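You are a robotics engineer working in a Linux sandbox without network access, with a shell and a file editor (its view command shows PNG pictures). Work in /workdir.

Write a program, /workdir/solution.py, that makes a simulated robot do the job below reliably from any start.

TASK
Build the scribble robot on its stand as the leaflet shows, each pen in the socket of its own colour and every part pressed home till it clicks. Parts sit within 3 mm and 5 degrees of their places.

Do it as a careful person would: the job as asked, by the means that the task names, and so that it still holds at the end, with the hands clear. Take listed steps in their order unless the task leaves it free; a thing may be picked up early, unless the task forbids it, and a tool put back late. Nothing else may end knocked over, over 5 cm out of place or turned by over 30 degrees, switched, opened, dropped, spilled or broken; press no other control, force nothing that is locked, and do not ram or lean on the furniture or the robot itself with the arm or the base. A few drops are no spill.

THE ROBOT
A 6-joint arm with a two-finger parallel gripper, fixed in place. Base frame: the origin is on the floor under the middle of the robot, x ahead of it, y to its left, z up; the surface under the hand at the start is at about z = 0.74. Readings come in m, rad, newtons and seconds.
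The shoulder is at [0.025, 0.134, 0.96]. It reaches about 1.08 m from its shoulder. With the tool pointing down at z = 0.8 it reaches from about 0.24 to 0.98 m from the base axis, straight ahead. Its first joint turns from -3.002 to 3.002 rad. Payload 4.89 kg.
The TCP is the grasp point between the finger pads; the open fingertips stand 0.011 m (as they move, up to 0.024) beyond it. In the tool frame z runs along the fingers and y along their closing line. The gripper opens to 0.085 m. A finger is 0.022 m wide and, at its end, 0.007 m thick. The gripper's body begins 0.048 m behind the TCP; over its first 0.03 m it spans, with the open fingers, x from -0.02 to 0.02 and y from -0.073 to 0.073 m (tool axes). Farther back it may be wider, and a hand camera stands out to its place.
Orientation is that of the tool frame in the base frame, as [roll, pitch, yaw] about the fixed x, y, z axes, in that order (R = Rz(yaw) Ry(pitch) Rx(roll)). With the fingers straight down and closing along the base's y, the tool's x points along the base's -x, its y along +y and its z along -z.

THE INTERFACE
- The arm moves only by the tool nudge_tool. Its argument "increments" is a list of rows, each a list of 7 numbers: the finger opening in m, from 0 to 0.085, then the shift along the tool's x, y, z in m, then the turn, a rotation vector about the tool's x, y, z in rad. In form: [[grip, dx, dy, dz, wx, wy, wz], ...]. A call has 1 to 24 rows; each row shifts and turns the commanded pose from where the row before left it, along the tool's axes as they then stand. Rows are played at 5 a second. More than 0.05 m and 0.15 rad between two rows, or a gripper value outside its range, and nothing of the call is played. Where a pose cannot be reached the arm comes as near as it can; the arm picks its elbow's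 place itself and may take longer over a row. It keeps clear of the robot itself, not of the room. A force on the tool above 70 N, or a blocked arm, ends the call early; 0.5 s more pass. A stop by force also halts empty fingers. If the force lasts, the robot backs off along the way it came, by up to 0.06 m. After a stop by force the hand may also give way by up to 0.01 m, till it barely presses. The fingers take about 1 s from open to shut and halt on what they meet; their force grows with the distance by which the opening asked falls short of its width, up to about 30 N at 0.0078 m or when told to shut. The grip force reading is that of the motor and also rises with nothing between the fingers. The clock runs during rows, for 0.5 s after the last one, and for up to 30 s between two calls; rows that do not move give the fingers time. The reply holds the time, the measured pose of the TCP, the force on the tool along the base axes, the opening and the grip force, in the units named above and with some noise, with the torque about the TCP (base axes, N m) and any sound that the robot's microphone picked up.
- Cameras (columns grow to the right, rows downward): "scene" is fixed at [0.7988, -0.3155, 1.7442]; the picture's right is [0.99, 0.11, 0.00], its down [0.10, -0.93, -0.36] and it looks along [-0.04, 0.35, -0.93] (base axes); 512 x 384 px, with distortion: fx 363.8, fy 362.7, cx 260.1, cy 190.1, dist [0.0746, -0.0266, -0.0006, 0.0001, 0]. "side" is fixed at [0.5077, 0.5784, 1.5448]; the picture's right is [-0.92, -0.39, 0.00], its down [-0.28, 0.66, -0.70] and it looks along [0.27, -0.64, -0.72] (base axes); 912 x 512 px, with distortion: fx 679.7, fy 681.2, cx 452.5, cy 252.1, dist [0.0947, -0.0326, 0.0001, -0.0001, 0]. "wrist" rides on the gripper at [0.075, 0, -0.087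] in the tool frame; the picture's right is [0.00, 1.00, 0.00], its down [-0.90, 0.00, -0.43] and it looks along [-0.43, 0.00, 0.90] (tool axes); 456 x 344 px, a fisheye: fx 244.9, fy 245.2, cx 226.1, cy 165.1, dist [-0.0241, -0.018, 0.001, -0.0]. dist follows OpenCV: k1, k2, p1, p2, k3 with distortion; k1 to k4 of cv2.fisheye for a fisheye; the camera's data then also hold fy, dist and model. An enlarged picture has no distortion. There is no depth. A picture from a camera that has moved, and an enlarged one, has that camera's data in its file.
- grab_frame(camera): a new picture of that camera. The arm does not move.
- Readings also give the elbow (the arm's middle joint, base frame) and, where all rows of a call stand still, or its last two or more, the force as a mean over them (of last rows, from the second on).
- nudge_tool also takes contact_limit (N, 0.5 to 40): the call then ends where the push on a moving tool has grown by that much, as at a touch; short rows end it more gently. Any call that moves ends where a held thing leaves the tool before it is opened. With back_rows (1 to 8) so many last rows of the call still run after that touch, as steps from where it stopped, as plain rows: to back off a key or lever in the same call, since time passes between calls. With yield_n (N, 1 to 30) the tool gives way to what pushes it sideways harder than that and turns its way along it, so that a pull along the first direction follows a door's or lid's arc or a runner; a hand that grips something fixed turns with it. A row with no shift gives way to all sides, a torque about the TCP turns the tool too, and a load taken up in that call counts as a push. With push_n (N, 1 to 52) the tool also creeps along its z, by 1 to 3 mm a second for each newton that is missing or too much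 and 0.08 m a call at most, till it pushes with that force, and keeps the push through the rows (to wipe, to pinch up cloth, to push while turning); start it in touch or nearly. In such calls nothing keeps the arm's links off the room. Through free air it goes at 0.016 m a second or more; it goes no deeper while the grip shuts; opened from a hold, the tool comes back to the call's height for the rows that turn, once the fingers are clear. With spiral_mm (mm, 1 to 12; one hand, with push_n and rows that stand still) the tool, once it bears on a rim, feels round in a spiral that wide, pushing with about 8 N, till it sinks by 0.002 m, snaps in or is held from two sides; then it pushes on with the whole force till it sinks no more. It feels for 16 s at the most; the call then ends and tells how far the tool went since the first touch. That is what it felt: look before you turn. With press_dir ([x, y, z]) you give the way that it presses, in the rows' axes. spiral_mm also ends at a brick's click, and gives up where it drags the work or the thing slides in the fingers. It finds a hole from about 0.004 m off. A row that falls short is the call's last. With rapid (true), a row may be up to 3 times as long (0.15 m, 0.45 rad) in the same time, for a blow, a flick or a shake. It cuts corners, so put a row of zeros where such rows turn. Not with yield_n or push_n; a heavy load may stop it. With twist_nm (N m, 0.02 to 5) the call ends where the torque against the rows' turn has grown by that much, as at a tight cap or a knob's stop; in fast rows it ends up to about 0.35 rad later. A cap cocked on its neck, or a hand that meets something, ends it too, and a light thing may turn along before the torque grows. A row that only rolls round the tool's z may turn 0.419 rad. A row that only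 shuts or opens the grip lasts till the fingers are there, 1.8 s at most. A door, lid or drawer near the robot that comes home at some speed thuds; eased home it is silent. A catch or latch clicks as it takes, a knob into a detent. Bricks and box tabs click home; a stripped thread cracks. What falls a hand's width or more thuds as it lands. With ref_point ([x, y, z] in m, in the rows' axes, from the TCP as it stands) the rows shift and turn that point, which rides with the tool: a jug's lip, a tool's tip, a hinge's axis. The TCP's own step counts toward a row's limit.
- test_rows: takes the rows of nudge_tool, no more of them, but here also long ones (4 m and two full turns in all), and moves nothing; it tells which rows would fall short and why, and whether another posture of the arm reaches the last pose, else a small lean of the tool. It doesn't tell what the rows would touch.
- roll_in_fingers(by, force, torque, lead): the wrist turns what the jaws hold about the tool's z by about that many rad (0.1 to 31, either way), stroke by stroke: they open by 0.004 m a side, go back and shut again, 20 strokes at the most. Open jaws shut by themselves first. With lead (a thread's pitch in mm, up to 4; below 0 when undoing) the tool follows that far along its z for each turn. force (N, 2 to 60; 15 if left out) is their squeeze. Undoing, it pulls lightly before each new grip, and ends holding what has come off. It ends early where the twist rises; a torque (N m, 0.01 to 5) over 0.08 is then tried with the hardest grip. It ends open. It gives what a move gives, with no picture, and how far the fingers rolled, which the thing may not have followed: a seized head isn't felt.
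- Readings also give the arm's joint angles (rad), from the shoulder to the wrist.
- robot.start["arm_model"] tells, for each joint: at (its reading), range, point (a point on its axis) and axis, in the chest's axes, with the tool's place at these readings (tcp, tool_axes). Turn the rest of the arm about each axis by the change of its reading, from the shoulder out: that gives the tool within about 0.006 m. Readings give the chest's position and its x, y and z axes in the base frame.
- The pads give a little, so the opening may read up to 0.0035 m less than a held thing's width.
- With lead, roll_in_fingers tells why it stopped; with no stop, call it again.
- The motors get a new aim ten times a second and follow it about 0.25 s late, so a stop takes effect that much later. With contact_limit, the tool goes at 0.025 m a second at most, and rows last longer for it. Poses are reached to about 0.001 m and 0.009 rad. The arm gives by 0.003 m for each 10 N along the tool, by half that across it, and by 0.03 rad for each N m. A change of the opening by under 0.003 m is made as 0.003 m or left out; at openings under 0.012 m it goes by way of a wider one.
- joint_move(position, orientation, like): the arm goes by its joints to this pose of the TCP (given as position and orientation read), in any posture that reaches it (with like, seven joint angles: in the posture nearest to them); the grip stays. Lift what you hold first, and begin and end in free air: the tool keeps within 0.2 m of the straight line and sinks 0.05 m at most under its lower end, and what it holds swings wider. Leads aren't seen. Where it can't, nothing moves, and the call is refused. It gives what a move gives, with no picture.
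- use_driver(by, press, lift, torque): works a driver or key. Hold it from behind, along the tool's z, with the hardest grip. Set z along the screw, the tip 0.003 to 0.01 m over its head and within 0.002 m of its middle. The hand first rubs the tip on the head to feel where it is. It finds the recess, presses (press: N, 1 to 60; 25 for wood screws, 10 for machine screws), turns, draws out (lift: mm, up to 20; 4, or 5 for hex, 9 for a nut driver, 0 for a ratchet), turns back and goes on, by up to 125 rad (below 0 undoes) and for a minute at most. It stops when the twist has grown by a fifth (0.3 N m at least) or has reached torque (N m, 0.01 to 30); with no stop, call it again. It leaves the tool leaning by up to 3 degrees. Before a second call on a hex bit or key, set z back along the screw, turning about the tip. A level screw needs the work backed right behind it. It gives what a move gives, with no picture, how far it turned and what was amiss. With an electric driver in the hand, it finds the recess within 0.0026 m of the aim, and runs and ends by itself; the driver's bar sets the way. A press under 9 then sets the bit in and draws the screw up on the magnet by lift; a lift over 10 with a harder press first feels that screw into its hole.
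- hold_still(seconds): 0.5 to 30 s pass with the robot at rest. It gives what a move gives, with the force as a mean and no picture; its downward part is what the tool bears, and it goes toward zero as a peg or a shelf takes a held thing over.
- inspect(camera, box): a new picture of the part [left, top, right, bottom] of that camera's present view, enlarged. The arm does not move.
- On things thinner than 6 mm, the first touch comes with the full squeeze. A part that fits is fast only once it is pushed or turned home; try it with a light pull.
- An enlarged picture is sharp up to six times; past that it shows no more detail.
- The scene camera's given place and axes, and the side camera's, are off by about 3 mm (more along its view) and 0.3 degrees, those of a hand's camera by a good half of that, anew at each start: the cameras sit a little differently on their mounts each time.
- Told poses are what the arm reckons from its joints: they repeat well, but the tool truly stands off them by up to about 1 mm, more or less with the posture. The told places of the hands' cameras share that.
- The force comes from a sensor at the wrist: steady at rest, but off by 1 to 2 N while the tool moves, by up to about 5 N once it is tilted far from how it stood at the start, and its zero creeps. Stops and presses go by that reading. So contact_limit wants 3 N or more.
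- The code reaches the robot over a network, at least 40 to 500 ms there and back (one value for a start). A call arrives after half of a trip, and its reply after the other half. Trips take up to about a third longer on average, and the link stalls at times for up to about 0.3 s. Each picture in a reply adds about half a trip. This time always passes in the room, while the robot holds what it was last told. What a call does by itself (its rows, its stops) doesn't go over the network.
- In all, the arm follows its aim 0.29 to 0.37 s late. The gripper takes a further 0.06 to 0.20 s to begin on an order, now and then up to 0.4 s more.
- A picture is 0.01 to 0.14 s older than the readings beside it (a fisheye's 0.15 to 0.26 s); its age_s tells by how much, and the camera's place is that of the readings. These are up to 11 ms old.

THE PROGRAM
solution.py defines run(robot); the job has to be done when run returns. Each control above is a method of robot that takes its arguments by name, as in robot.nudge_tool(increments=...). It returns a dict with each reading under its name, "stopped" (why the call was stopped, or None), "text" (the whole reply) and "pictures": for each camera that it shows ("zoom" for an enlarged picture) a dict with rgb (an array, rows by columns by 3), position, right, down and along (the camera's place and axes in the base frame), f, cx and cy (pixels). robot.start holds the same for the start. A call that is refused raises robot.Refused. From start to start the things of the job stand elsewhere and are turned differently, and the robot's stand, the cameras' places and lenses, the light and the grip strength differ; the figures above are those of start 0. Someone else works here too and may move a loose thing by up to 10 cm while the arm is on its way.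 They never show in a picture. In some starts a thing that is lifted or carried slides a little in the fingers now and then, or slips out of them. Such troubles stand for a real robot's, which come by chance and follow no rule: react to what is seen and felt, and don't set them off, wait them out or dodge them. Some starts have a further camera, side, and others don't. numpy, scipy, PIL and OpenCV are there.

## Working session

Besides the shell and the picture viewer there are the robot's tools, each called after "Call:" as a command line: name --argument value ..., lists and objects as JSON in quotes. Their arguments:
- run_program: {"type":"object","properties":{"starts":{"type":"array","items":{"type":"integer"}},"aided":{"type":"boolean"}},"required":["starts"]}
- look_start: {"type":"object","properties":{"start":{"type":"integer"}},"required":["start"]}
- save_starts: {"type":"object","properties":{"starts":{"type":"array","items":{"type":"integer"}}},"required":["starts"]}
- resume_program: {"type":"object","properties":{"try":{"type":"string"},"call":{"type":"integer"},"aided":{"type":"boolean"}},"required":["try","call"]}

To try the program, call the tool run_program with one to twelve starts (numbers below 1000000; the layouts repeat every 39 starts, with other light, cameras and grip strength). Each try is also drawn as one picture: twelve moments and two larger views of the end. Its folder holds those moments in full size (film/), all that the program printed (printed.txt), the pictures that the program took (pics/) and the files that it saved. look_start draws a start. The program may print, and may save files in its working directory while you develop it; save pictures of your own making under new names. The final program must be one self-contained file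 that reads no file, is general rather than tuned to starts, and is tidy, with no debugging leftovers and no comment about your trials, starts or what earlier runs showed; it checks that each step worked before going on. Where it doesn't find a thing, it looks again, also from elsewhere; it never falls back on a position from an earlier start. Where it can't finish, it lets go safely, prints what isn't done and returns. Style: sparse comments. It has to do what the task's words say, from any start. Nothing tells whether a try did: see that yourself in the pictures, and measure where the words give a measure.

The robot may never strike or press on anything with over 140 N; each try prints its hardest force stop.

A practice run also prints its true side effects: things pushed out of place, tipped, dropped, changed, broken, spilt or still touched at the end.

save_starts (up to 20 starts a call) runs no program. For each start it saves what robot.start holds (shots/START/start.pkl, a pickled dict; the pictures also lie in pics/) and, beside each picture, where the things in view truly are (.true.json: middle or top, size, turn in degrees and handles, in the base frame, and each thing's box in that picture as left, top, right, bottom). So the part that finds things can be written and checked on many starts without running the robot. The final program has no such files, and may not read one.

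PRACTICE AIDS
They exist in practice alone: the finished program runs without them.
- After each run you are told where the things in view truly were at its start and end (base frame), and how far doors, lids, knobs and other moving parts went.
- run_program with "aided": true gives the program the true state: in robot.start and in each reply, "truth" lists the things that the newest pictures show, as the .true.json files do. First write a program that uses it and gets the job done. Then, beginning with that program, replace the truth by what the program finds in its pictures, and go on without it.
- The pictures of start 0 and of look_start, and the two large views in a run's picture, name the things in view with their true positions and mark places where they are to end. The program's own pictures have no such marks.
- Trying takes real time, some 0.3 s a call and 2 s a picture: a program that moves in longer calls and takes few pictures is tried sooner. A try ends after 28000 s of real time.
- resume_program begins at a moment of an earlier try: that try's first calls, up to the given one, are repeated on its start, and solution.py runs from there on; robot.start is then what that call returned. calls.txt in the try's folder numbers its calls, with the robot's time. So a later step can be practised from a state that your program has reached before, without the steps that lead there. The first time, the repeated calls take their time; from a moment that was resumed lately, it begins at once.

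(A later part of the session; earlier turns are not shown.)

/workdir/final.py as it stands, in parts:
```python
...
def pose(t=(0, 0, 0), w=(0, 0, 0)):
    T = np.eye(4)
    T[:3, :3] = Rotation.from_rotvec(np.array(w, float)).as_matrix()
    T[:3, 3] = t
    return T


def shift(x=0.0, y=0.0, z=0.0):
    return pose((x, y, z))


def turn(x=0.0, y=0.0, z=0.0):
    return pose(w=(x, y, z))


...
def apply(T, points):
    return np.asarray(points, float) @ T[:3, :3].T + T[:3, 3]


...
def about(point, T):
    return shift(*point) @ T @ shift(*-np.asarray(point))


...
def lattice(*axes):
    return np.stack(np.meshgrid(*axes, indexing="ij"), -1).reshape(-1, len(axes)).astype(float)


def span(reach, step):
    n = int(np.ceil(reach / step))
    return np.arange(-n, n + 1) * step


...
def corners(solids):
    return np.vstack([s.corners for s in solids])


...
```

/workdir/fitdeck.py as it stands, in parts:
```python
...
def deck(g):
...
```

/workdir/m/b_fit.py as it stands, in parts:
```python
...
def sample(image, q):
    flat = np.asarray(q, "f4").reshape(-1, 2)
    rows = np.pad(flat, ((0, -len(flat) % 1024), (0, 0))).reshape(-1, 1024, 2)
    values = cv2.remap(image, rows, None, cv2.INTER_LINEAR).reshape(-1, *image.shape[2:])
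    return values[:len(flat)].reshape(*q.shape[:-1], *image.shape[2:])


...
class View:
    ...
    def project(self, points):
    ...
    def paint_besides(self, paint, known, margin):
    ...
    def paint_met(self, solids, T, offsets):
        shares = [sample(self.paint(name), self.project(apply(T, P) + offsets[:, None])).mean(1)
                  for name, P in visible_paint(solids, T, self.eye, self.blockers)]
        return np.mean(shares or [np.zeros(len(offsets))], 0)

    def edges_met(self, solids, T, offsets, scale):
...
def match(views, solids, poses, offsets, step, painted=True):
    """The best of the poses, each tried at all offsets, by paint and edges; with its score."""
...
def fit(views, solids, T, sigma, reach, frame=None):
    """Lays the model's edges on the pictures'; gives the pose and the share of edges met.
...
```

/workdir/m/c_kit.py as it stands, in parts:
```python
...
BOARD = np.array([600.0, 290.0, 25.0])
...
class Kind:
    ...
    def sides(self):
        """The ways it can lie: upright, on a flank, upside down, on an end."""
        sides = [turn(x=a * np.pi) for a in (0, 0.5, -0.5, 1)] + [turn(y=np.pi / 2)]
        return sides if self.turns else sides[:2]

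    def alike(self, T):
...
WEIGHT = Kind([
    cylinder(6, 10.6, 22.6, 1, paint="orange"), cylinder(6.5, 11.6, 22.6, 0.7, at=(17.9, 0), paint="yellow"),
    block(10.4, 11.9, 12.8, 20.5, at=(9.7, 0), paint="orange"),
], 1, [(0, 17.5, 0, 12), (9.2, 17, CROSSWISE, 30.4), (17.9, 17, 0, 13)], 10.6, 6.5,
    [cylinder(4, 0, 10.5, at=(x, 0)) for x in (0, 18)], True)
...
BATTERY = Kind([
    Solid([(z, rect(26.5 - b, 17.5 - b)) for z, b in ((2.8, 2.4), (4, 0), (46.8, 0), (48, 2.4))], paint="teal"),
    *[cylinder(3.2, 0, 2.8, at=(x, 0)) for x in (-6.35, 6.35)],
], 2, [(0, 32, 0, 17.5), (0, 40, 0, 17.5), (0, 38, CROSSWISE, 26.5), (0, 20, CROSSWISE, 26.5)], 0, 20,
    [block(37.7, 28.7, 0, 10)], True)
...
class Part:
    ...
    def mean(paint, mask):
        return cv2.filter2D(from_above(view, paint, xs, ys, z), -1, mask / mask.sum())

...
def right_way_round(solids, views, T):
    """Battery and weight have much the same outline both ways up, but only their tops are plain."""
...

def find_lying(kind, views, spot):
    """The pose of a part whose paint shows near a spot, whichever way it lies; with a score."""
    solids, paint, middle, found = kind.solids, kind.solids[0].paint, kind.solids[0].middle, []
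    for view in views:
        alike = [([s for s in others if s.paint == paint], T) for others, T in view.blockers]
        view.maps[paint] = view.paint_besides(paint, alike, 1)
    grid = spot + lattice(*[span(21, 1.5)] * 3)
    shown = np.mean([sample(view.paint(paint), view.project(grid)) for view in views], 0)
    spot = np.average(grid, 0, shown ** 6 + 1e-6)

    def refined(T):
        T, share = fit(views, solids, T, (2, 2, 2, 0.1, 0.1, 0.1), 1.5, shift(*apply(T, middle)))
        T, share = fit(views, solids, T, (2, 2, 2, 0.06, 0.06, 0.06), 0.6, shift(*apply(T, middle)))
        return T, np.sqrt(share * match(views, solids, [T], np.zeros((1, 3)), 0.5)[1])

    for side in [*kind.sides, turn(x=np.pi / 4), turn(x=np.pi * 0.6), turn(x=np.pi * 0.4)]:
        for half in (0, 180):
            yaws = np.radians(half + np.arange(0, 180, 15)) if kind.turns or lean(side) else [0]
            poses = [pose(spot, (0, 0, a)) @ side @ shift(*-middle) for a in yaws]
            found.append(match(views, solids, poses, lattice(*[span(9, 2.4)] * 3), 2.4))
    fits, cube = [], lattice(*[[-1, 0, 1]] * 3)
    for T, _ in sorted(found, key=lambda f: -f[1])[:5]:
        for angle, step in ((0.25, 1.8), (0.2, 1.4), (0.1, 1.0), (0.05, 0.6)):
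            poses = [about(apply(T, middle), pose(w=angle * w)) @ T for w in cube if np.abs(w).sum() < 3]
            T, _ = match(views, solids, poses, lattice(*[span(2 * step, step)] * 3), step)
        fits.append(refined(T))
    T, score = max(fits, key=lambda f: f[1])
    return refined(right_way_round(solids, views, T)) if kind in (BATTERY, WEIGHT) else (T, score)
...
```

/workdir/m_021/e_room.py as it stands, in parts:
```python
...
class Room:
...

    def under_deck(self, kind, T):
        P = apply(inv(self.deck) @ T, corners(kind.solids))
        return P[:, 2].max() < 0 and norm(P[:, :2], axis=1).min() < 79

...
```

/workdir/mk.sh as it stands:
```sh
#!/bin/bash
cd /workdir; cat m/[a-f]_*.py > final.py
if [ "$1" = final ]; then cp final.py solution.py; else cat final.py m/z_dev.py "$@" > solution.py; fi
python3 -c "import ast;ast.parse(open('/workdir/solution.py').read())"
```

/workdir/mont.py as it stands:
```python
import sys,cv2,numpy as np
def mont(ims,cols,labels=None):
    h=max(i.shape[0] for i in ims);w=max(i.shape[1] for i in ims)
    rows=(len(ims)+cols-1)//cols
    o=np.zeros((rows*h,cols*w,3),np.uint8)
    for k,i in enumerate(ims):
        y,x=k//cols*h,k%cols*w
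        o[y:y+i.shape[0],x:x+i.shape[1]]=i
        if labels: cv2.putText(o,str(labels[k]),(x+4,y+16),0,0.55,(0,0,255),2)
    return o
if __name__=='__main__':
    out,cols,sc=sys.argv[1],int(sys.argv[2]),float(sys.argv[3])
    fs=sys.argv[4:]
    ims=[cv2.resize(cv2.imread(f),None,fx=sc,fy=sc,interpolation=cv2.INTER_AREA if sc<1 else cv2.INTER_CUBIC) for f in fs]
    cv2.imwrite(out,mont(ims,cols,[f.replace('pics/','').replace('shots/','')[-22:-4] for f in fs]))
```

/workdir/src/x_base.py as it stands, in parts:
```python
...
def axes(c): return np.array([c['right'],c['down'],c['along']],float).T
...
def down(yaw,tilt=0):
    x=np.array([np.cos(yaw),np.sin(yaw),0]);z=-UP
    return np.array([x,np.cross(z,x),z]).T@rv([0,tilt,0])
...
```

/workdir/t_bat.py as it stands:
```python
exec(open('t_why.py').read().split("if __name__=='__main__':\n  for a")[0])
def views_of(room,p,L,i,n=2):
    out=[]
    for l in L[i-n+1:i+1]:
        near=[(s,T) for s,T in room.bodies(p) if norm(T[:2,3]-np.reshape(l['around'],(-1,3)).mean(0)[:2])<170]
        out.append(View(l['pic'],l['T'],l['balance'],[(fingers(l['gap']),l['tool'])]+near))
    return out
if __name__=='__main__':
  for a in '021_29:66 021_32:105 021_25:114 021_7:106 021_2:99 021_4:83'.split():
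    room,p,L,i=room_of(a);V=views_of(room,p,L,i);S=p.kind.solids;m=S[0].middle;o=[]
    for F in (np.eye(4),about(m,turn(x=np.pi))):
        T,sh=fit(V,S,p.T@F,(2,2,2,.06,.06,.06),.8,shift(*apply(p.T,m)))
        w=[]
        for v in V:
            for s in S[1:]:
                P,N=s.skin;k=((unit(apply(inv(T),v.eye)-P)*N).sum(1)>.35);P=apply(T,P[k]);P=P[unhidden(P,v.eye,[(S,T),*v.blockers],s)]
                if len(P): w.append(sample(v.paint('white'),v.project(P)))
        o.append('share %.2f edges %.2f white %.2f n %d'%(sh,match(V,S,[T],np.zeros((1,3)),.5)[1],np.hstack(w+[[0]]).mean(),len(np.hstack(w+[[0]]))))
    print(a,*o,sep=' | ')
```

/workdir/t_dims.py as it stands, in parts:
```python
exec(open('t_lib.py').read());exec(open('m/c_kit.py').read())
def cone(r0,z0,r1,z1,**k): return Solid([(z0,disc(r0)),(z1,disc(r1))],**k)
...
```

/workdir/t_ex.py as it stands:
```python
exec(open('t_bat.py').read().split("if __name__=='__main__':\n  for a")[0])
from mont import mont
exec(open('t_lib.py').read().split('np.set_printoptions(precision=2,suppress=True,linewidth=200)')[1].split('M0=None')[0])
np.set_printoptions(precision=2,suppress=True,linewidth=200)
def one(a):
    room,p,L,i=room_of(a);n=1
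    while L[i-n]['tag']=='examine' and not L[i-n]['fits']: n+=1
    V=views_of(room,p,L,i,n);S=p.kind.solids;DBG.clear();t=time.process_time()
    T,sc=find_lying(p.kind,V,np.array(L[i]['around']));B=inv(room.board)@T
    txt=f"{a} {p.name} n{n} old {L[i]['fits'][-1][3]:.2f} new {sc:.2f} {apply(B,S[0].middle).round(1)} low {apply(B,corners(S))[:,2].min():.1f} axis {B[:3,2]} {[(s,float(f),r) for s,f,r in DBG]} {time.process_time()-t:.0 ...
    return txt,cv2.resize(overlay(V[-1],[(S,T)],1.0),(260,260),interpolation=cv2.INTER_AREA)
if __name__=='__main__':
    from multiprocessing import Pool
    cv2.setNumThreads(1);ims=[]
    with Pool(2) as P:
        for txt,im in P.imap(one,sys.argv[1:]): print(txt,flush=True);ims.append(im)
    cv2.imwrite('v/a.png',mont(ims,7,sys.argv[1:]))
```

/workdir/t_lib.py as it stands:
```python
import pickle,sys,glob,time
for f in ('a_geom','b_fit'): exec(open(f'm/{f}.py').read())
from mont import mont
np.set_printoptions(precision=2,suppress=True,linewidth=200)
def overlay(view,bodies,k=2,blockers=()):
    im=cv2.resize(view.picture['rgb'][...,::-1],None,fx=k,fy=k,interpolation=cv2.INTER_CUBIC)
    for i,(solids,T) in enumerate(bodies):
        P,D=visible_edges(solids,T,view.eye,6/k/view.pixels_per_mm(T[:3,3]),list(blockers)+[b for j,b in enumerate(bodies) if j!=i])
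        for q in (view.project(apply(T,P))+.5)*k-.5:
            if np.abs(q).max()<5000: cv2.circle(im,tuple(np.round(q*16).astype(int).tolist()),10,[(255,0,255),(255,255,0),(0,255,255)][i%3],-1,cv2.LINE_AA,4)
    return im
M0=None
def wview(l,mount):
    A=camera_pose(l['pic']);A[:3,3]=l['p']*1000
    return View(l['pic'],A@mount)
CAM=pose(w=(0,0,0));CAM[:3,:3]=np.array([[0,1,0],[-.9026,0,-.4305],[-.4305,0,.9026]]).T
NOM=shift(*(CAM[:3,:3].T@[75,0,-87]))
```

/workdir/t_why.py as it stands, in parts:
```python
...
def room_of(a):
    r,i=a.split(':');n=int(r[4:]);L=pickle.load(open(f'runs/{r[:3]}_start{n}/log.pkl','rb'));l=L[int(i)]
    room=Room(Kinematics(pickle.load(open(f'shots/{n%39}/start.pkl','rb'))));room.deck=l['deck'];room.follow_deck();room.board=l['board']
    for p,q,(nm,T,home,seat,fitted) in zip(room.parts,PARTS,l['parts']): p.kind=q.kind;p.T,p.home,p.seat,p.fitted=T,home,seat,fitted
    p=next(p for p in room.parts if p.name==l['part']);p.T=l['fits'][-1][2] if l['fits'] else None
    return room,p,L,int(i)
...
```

View /workdir/v/a.png

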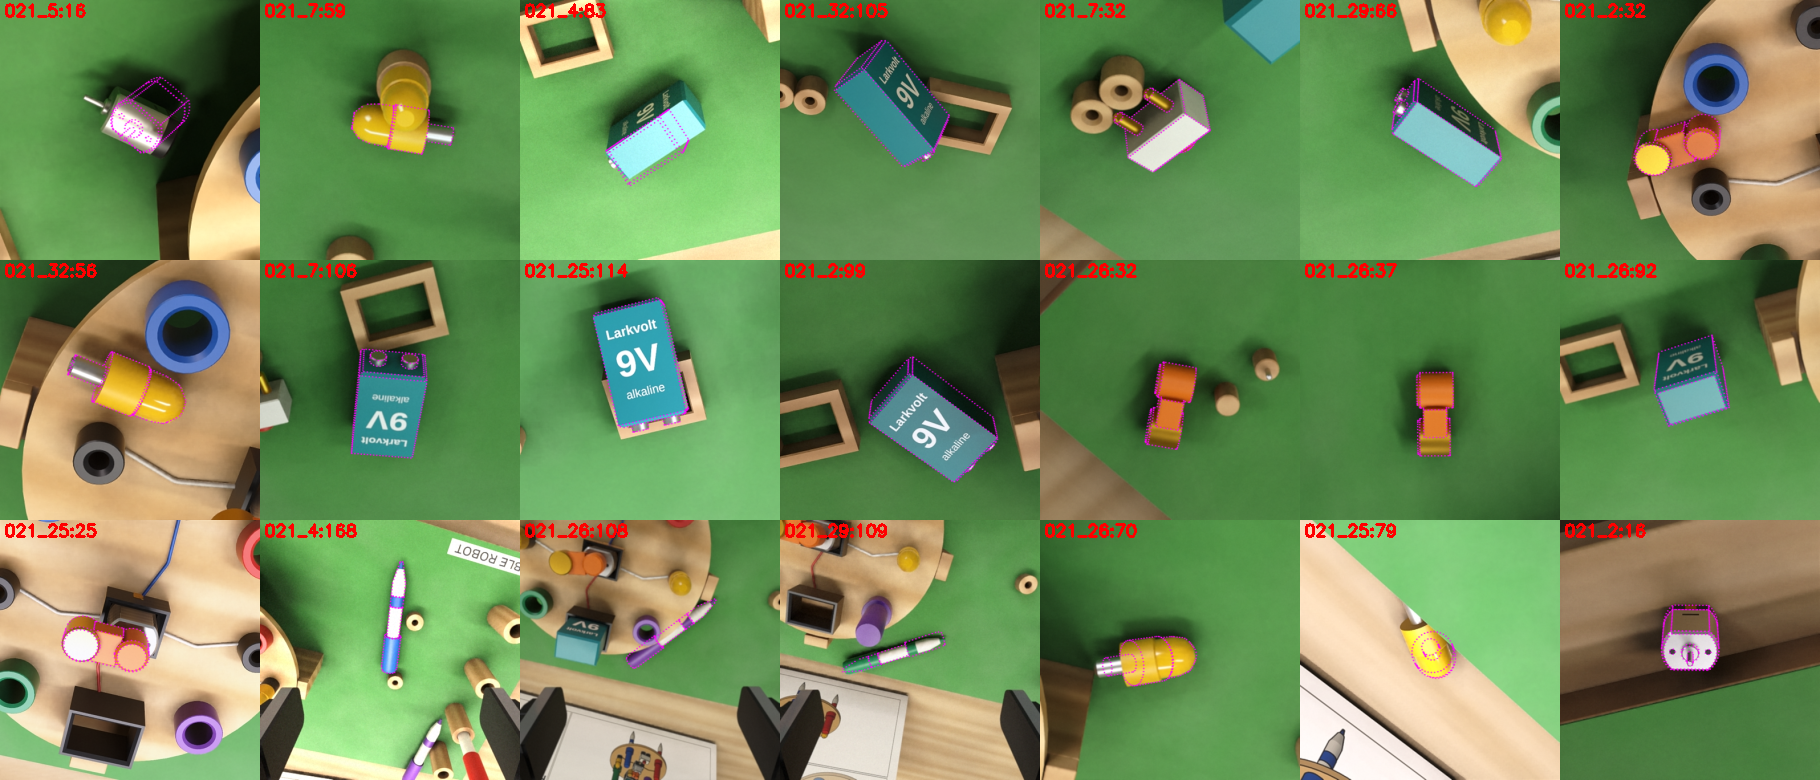

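```bash
cd /workdir; python3 - <<'E'
def sub(f,a,b,n=1):
    s=open(f).read();assert s.count(a)>=1,(f,a);open(f,'w').write(s.replace(a,b) if n==0 else s.replace(a,b,n))
sub('m/c_kit.py','''        """The ways it can lie: upright, on a flank, upside down, on an end."""
        sides = [turn(x=a * np.pi) for a in (0, 0.5, -0.5, 1)] + [turn(y=np.pi / 2)]
        return sides if self.turns else sides[:2]
''','''        """Its poses on the plane z = 0: upright, on a flank, on an end, upside down."""
        sides = [turn(), turn(x=np.pi / 2), turn(x=-np.pi / 2), turn(y=np.pi / 2), turn(x=np.pi)]
        return [shift(*-apply(S, self.solids[0].middle)[:2], -apply(S, corners(self.solids))[:, 2].min()) @ S
                for S in (sides if self.turns else sides[:2])]
''')
s=open('m/c_kit.py').read()
s=s[:s.index('def find_lying')]+'''def find_lying(kind, views, spot, floors):
    """The pose of a part whose paint shows near a spot, flat on a floor or propped up; with a score."""
    solids, paint, middle = kind.solids, kind.solids[0].paint, kind.solids[0].middle
    for view in views:
        alike = [([s for s in others if s.paint == paint], T) for others, T in view.blockers]
        view.maps[paint] = view.paint_besides(paint, alike, 1)
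    grid = spot + lattice(*[span(21, 1.5)] * 3)
    shown = np.mean([sample(view.paint(paint), view.project(grid)) for view in views], 0)
    spot = np.average(grid, 0, shown ** 6 + 1e-6)

    def likeliest(starts, offsets, axes, count):
        """Tries each start at all yaws, then improves the best ones, free along and about some axes."""
        found = [match(views, solids, [about(spot, turn(z=a)) @ S for a in yaws], offsets, 2.4)
                 for S in starts for yaws in np.radians(range(0, 360, 15)).reshape(2, -1)]
        turns = np.unique(lattice(*[[-1, 0, 1]] * 3) * axes[1], axis=0)
        for T, _ in sorted(found, key=lambda f: -f[1])[:count]:
            for angle, step in ((0.25, 1.8), (0.15, 1.4), (0.08, 1.0), (0.04, 0.6)):
                poses = [about(apply(T, middle), pose(w=angle * w)) @ T for w in turns if np.abs(w).sum() < 3]
                T, _ = match(views, solids, poses, lattice(*[span(2 * step * a, step) for a in axes[0]]), step)
            yield T

    def refined(T):
        for sigma, reach in ((0.1, 1.5), (0.06, 0.6)):
            T, share = fit(views, solids, T, (2, 2, 2, sigma, sigma, sigma), reach, shift(*apply(T, middle)))
        sunk = apply(T, corners(solids))[:, 2].min() < min(floors) - 3
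        return T, 0.0 if sunk else np.sqrt(share * match(views, solids, [T], np.zeros((1, 3)), 0.5)[1])

    flat = [shift(*spot[:2], z) @ side for side in kind.sides for z in floors]
    leaning = [turn(x=a * np.pi) for a in (0, 0.25, 0.4, 0.6)] + [turn(y=a * np.pi) for a in (0.4, 0.6) if kind.turns]
    propped = [shift(*spot) @ S @ shift(*-middle) for S in leaning]
    poses = [*likeliest(flat, lattice(span(18, 2), span(18, 2), [0]), ((1, 1, 0), (0, 0, 1)), 5),
             *likeliest(propped, lattice(span(9, 2.4), span(9, 2.4), span(14, 2.4)), np.ones((2, 3)), 4)]
    T, score = max(map(refined, poses), key=lambda f: f[1])
    return refined(right_way_round(solids, views, T)) if kind in (BATTERY, WEIGHT) else (T, score)
DBG = []
'''
open('m/c_kit.py','w').write(s)
sub('m/e_room.py','''    def under_deck(self''','''    def floors(self, point):
        """The heights of the table, board and deck on which a part seen near a point may lie."""
        off_board = (np.abs(apply(inv(self.board), point)[:2]) - BOARD[:2] / 2).max()
        over_deck = norm(point[:2] - self.deck[:2, 3]) < 90 and point[2] > self.deck[2, 3] - 15
        top = self.board[2, 3]
        return list(compress((top - BOARD[2], top, self.deck[2, 3]), (off_board > -70, off_board < 20, over_deck)))

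    def under_deck(self''')
sub('t_ex.py',"np.array(L[i]['around']))","np.array(L[i]['around']),room.floors(np.array(L[i]['around'])))")
E
./mk.sh; export OMP_NUM_THREADS=1 OPENBLAS_NUM_THREADS=1; python3 t_ex.py 021_5:16 021_7:59 021_4:83 021_32:105 021_7:32 021_7:106 021_25:114 021_29:109 021_26:70 021_25:79 021_7:139 021_7:171 021_29:93 021_26:170 021_4:112 021_32:171
```

```text
021_5:16 motor n2 old 0.49 new 0.44 [ 88.9 -37.4   4.9] low -2.6 axis [ 0.71 -0.68 -0.16] [] 9s
021_7:59 first lamp n2 old 0.80 new 0.75 [-170.   -45.5    7.5] low 0.4 axis [ 1.    0.08 -0.01] [] 6s
021_4:83 battery n2 old 0.46 new 0.73 [136.5  61.9  13.5] low -0.1 axis [-0.93 -0.37 -0.01] [] 9s
021_32:105 battery n2 old 0.63 new 0.67 [198.6  -0.4  20. ] low 0.6 axis [ 0.8  -0.54 -0.25] [(1, 0.46, 24.4)] 6s
021_7:32 switch n2 old 0.72 new 0.72 [234.2  36.6   8.6] low -0.3 axis [ 0.01  0.99 -0.17] [] 6s
021_7:106 battery n2 old 0.71 new 0.74 [178.4  47.3  14.1] low 0.2 axis [ 0.36  0.9  -0.24] [(1, 0.59, 33.2)] 6s
021_25:114 battery n2 old 0.79 new 0.85 [165.1 -10.2  16.8] low -0.2 axis [-0.01 -0.91 -0.42] [(1, 0.25, 18.1)] 8s
021_29:109 green pen n2 old 0.55 new 0.53 [-90.1  98.8  -5. ] low -20.6 axis [-0.8  -0.32 -0.5 ] [] 11s
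021_26:70 second lamp n2 old 0.61 new 0.71 [-97.   -9.7   7.4] low 0.4 axis [-0.91 -0.41 -0.01] [] 9s
021_25:79 first lamp n2 old 0.57 new 0.57 [-134.7  153.5  -17.9] low -24.9 axis [-0.91  0.42 -0.01] [] 5s
021_7:139 purple pen n2 old 0.78 new 0.90 [-131.1   71.2    8.6] low -0.1 axis [0.82 0.58 0.04] [] 10s
021_7:171 red pen n2 old 0.70 new 0.88 [-68.7 -10.5  79.5] low -0.2 axis [0.43 0.17 0.89] [] 9s
021_29:93 purple pen n2 old 0.87 new 0.87 [-70.4  30.3  79.5] low -0.2 axis [ 0.45 -0.1   0.89] [] 9s
021_26:170 red pen n2 old 0.89 new 0.89 [-104.2 -153.7    9.2] low 0.4 axis [ 0.66 -0.75  0.04] [] 7s
021_4:112 purple pen n2 old 0.79 new 0.88 [-223.7  135.6    8.5] low -0.0 axis [0.1  0.99 0.03] [] 8s
021_32:171 purple pen n2 old 0.90 new 0.90 [-247.7  -24.    89.4] low 0.5 axis [-0.05  0.01  1.  ] [] 7s
```

```bash
cd /workdir; cat > t_ex2.py <<'E'
exec(open('t_ex.py').read().split("def one")[0])
ims=[]
for a in sys.argv[1:]:
    room,p,L,i=room_of(a);n=1
    while L[i-n]['tag']=='examine' and not L[i-n]['fits']: n+=1
    V=views_of(room,p,L,i,n);S=p.kind.solids;c=np.array(L[i]['around'])
    T,sc=find_lying(p.kind,V,c,room.floors(c));print(sc,V[0].balance)
    for v in V:
        ims.append(cv2.resize(overlay(v,[(S,T)],1.0),(450,450),interpolation=cv2.INTER_AREA))
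        ims.append(cv2.resize(np.dstack([v.paint(S[0].paint)*255]*3).astype('u1'),(450,450),interpolation=cv2.INTER_AREA))
cv2.imwrite('v/a.png',mont(ims,4))
E
python3 t_ex2.py 021_5:16 021_29:109
```

```text
0.44048327015190397 [0.96 1.   1.15]
0.5346291891169811 [0.97 1.   1.12]
```

View /workdir/v/a.png

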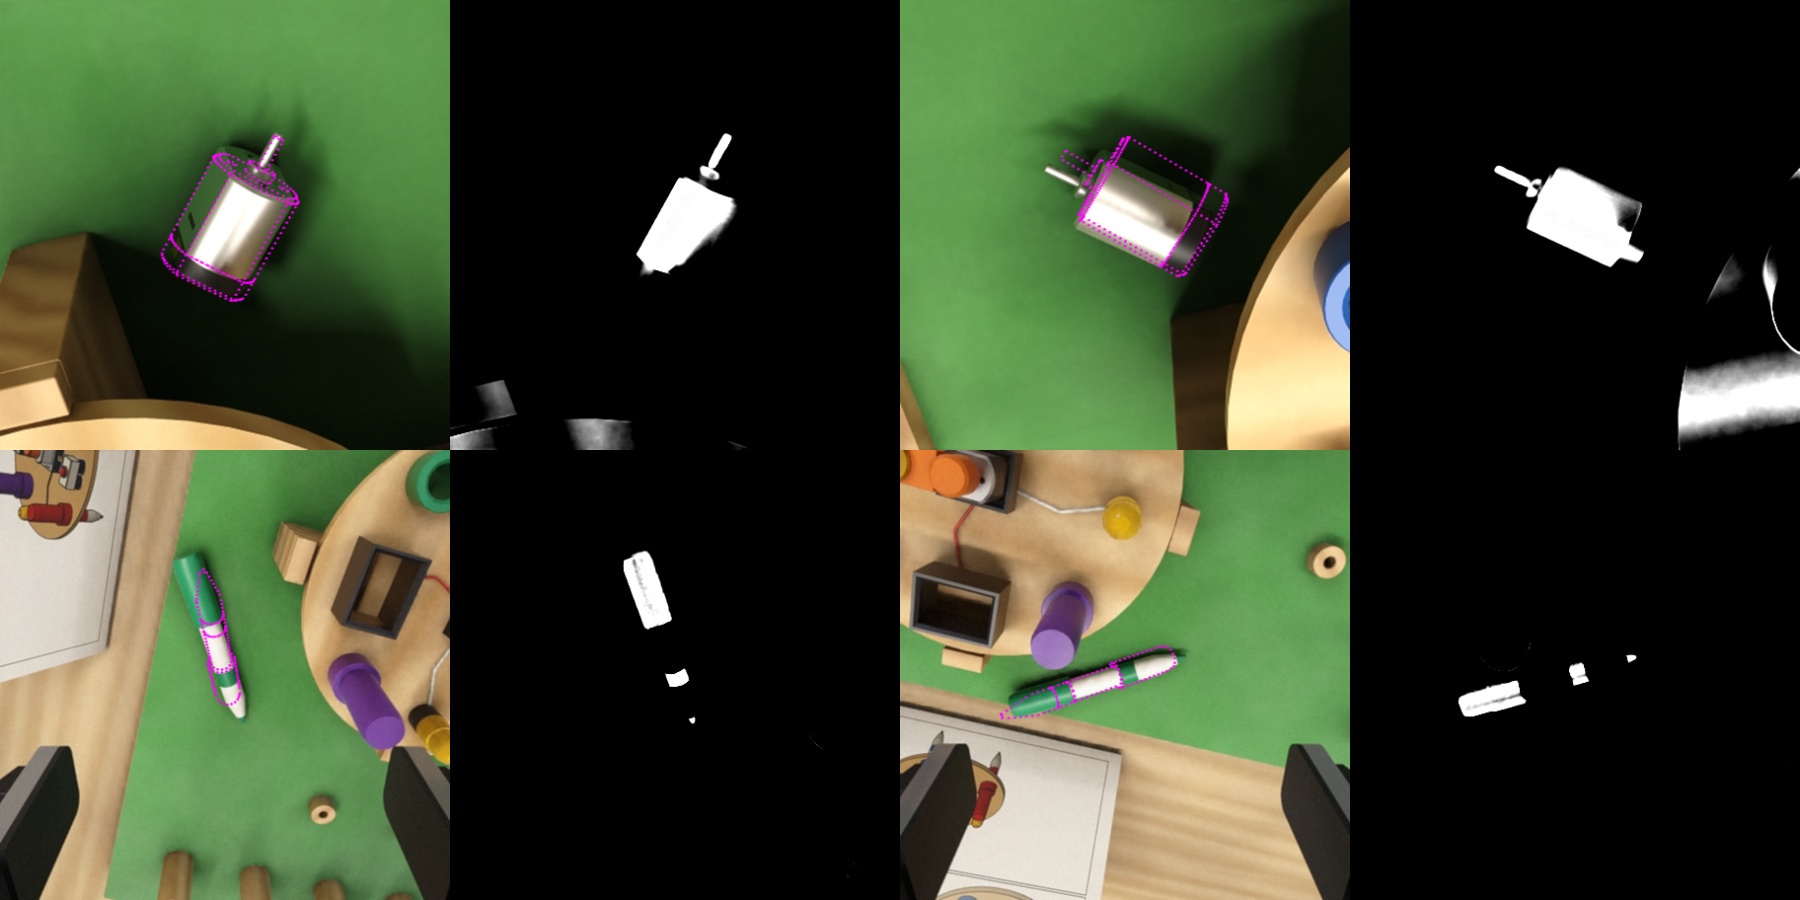

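```bash
cd /workdir; cat > t_ex3.py <<'E'
exec(open('t_ex.py').read().split("def one")[0])
room,p,L,i=room_of('021_5:16');V=views_of(room,p,L,i,2);S=p.kind.solids;c=np.array(L[i]['around']);m=S[0].middle
ims=[]
for k,side in enumerate(p.kind.sides[1:4]):
    poses=[pose((*c[:2],room.board[2,3]),(0,0,a))@side for a in np.radians(range(0,360,15))]
    T,s=match(V,S,poses,lattice(span(24,2),span(24,2),[0]),2.4)
    T,s2=match(V,S,[about(apply(T,m),turn(z=a))@T for a in span(.2,.04)],lattice(span(4,.5),span(4,.5),[0]),.6)
    T2,sh=fit(V,S,T,(2,2,2,.1,.1,.1),1.5,shift(*apply(T,m)))
    z=np.zeros((1,3))
    print(k,s,s2,sh,apply(inv(room.board)@T2,m),(inv(room.board)@T2)[2,:3],[(v.paint_met(S,T2,z),v.edges_met(S,T2,z,1)) for v in V],apply(inv(room.board),c))
    for v in V: ims.append(cv2.resize(overlay(v,[(S,T2)],1.0)[120:-120,120:-120],(300,300),interpolation=cv2.INTER_AREA))
cv2.imwrite('v/a.png',mont(ims,6))
E
python3 t_ex3.py
```

```text
0 0.6227325201034546 0.5732644200325012 0.390992835209826 [ 90.78 -37.95   7.8 ] [ 0.    1.   -0.03] [(array([0.89], dtype=float32), array([0.23], dtype=float32)), (array([0.98], dtype=float32), array([0.28], dtype=float32))] [ 85. -30.  17.]
1 0.6318011283874512 0.5737872123718262 0.38501026694045176 [ 90.79 -37.98   7.84] [-0.   -1.   -0.02] [(array([0.96], dtype=float32), array([0.24], dtype=float32)), (array([0.97], dtype=float32), array([0.26], dtype=float32))] [ 85. -30.  17.]
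2 0.5923150777816772 0.5426762104034424 0.7814269535673839 [ 91.75 -37.95   9.3 ] [-0.98  0.19 -0.  ] [(array([0.72], dtype=float32), array([0.52], dtype=float32)), (array([0.96], dtype=float32), array([0.45], dtype=float32))] [ 85. -30.  17.]
```

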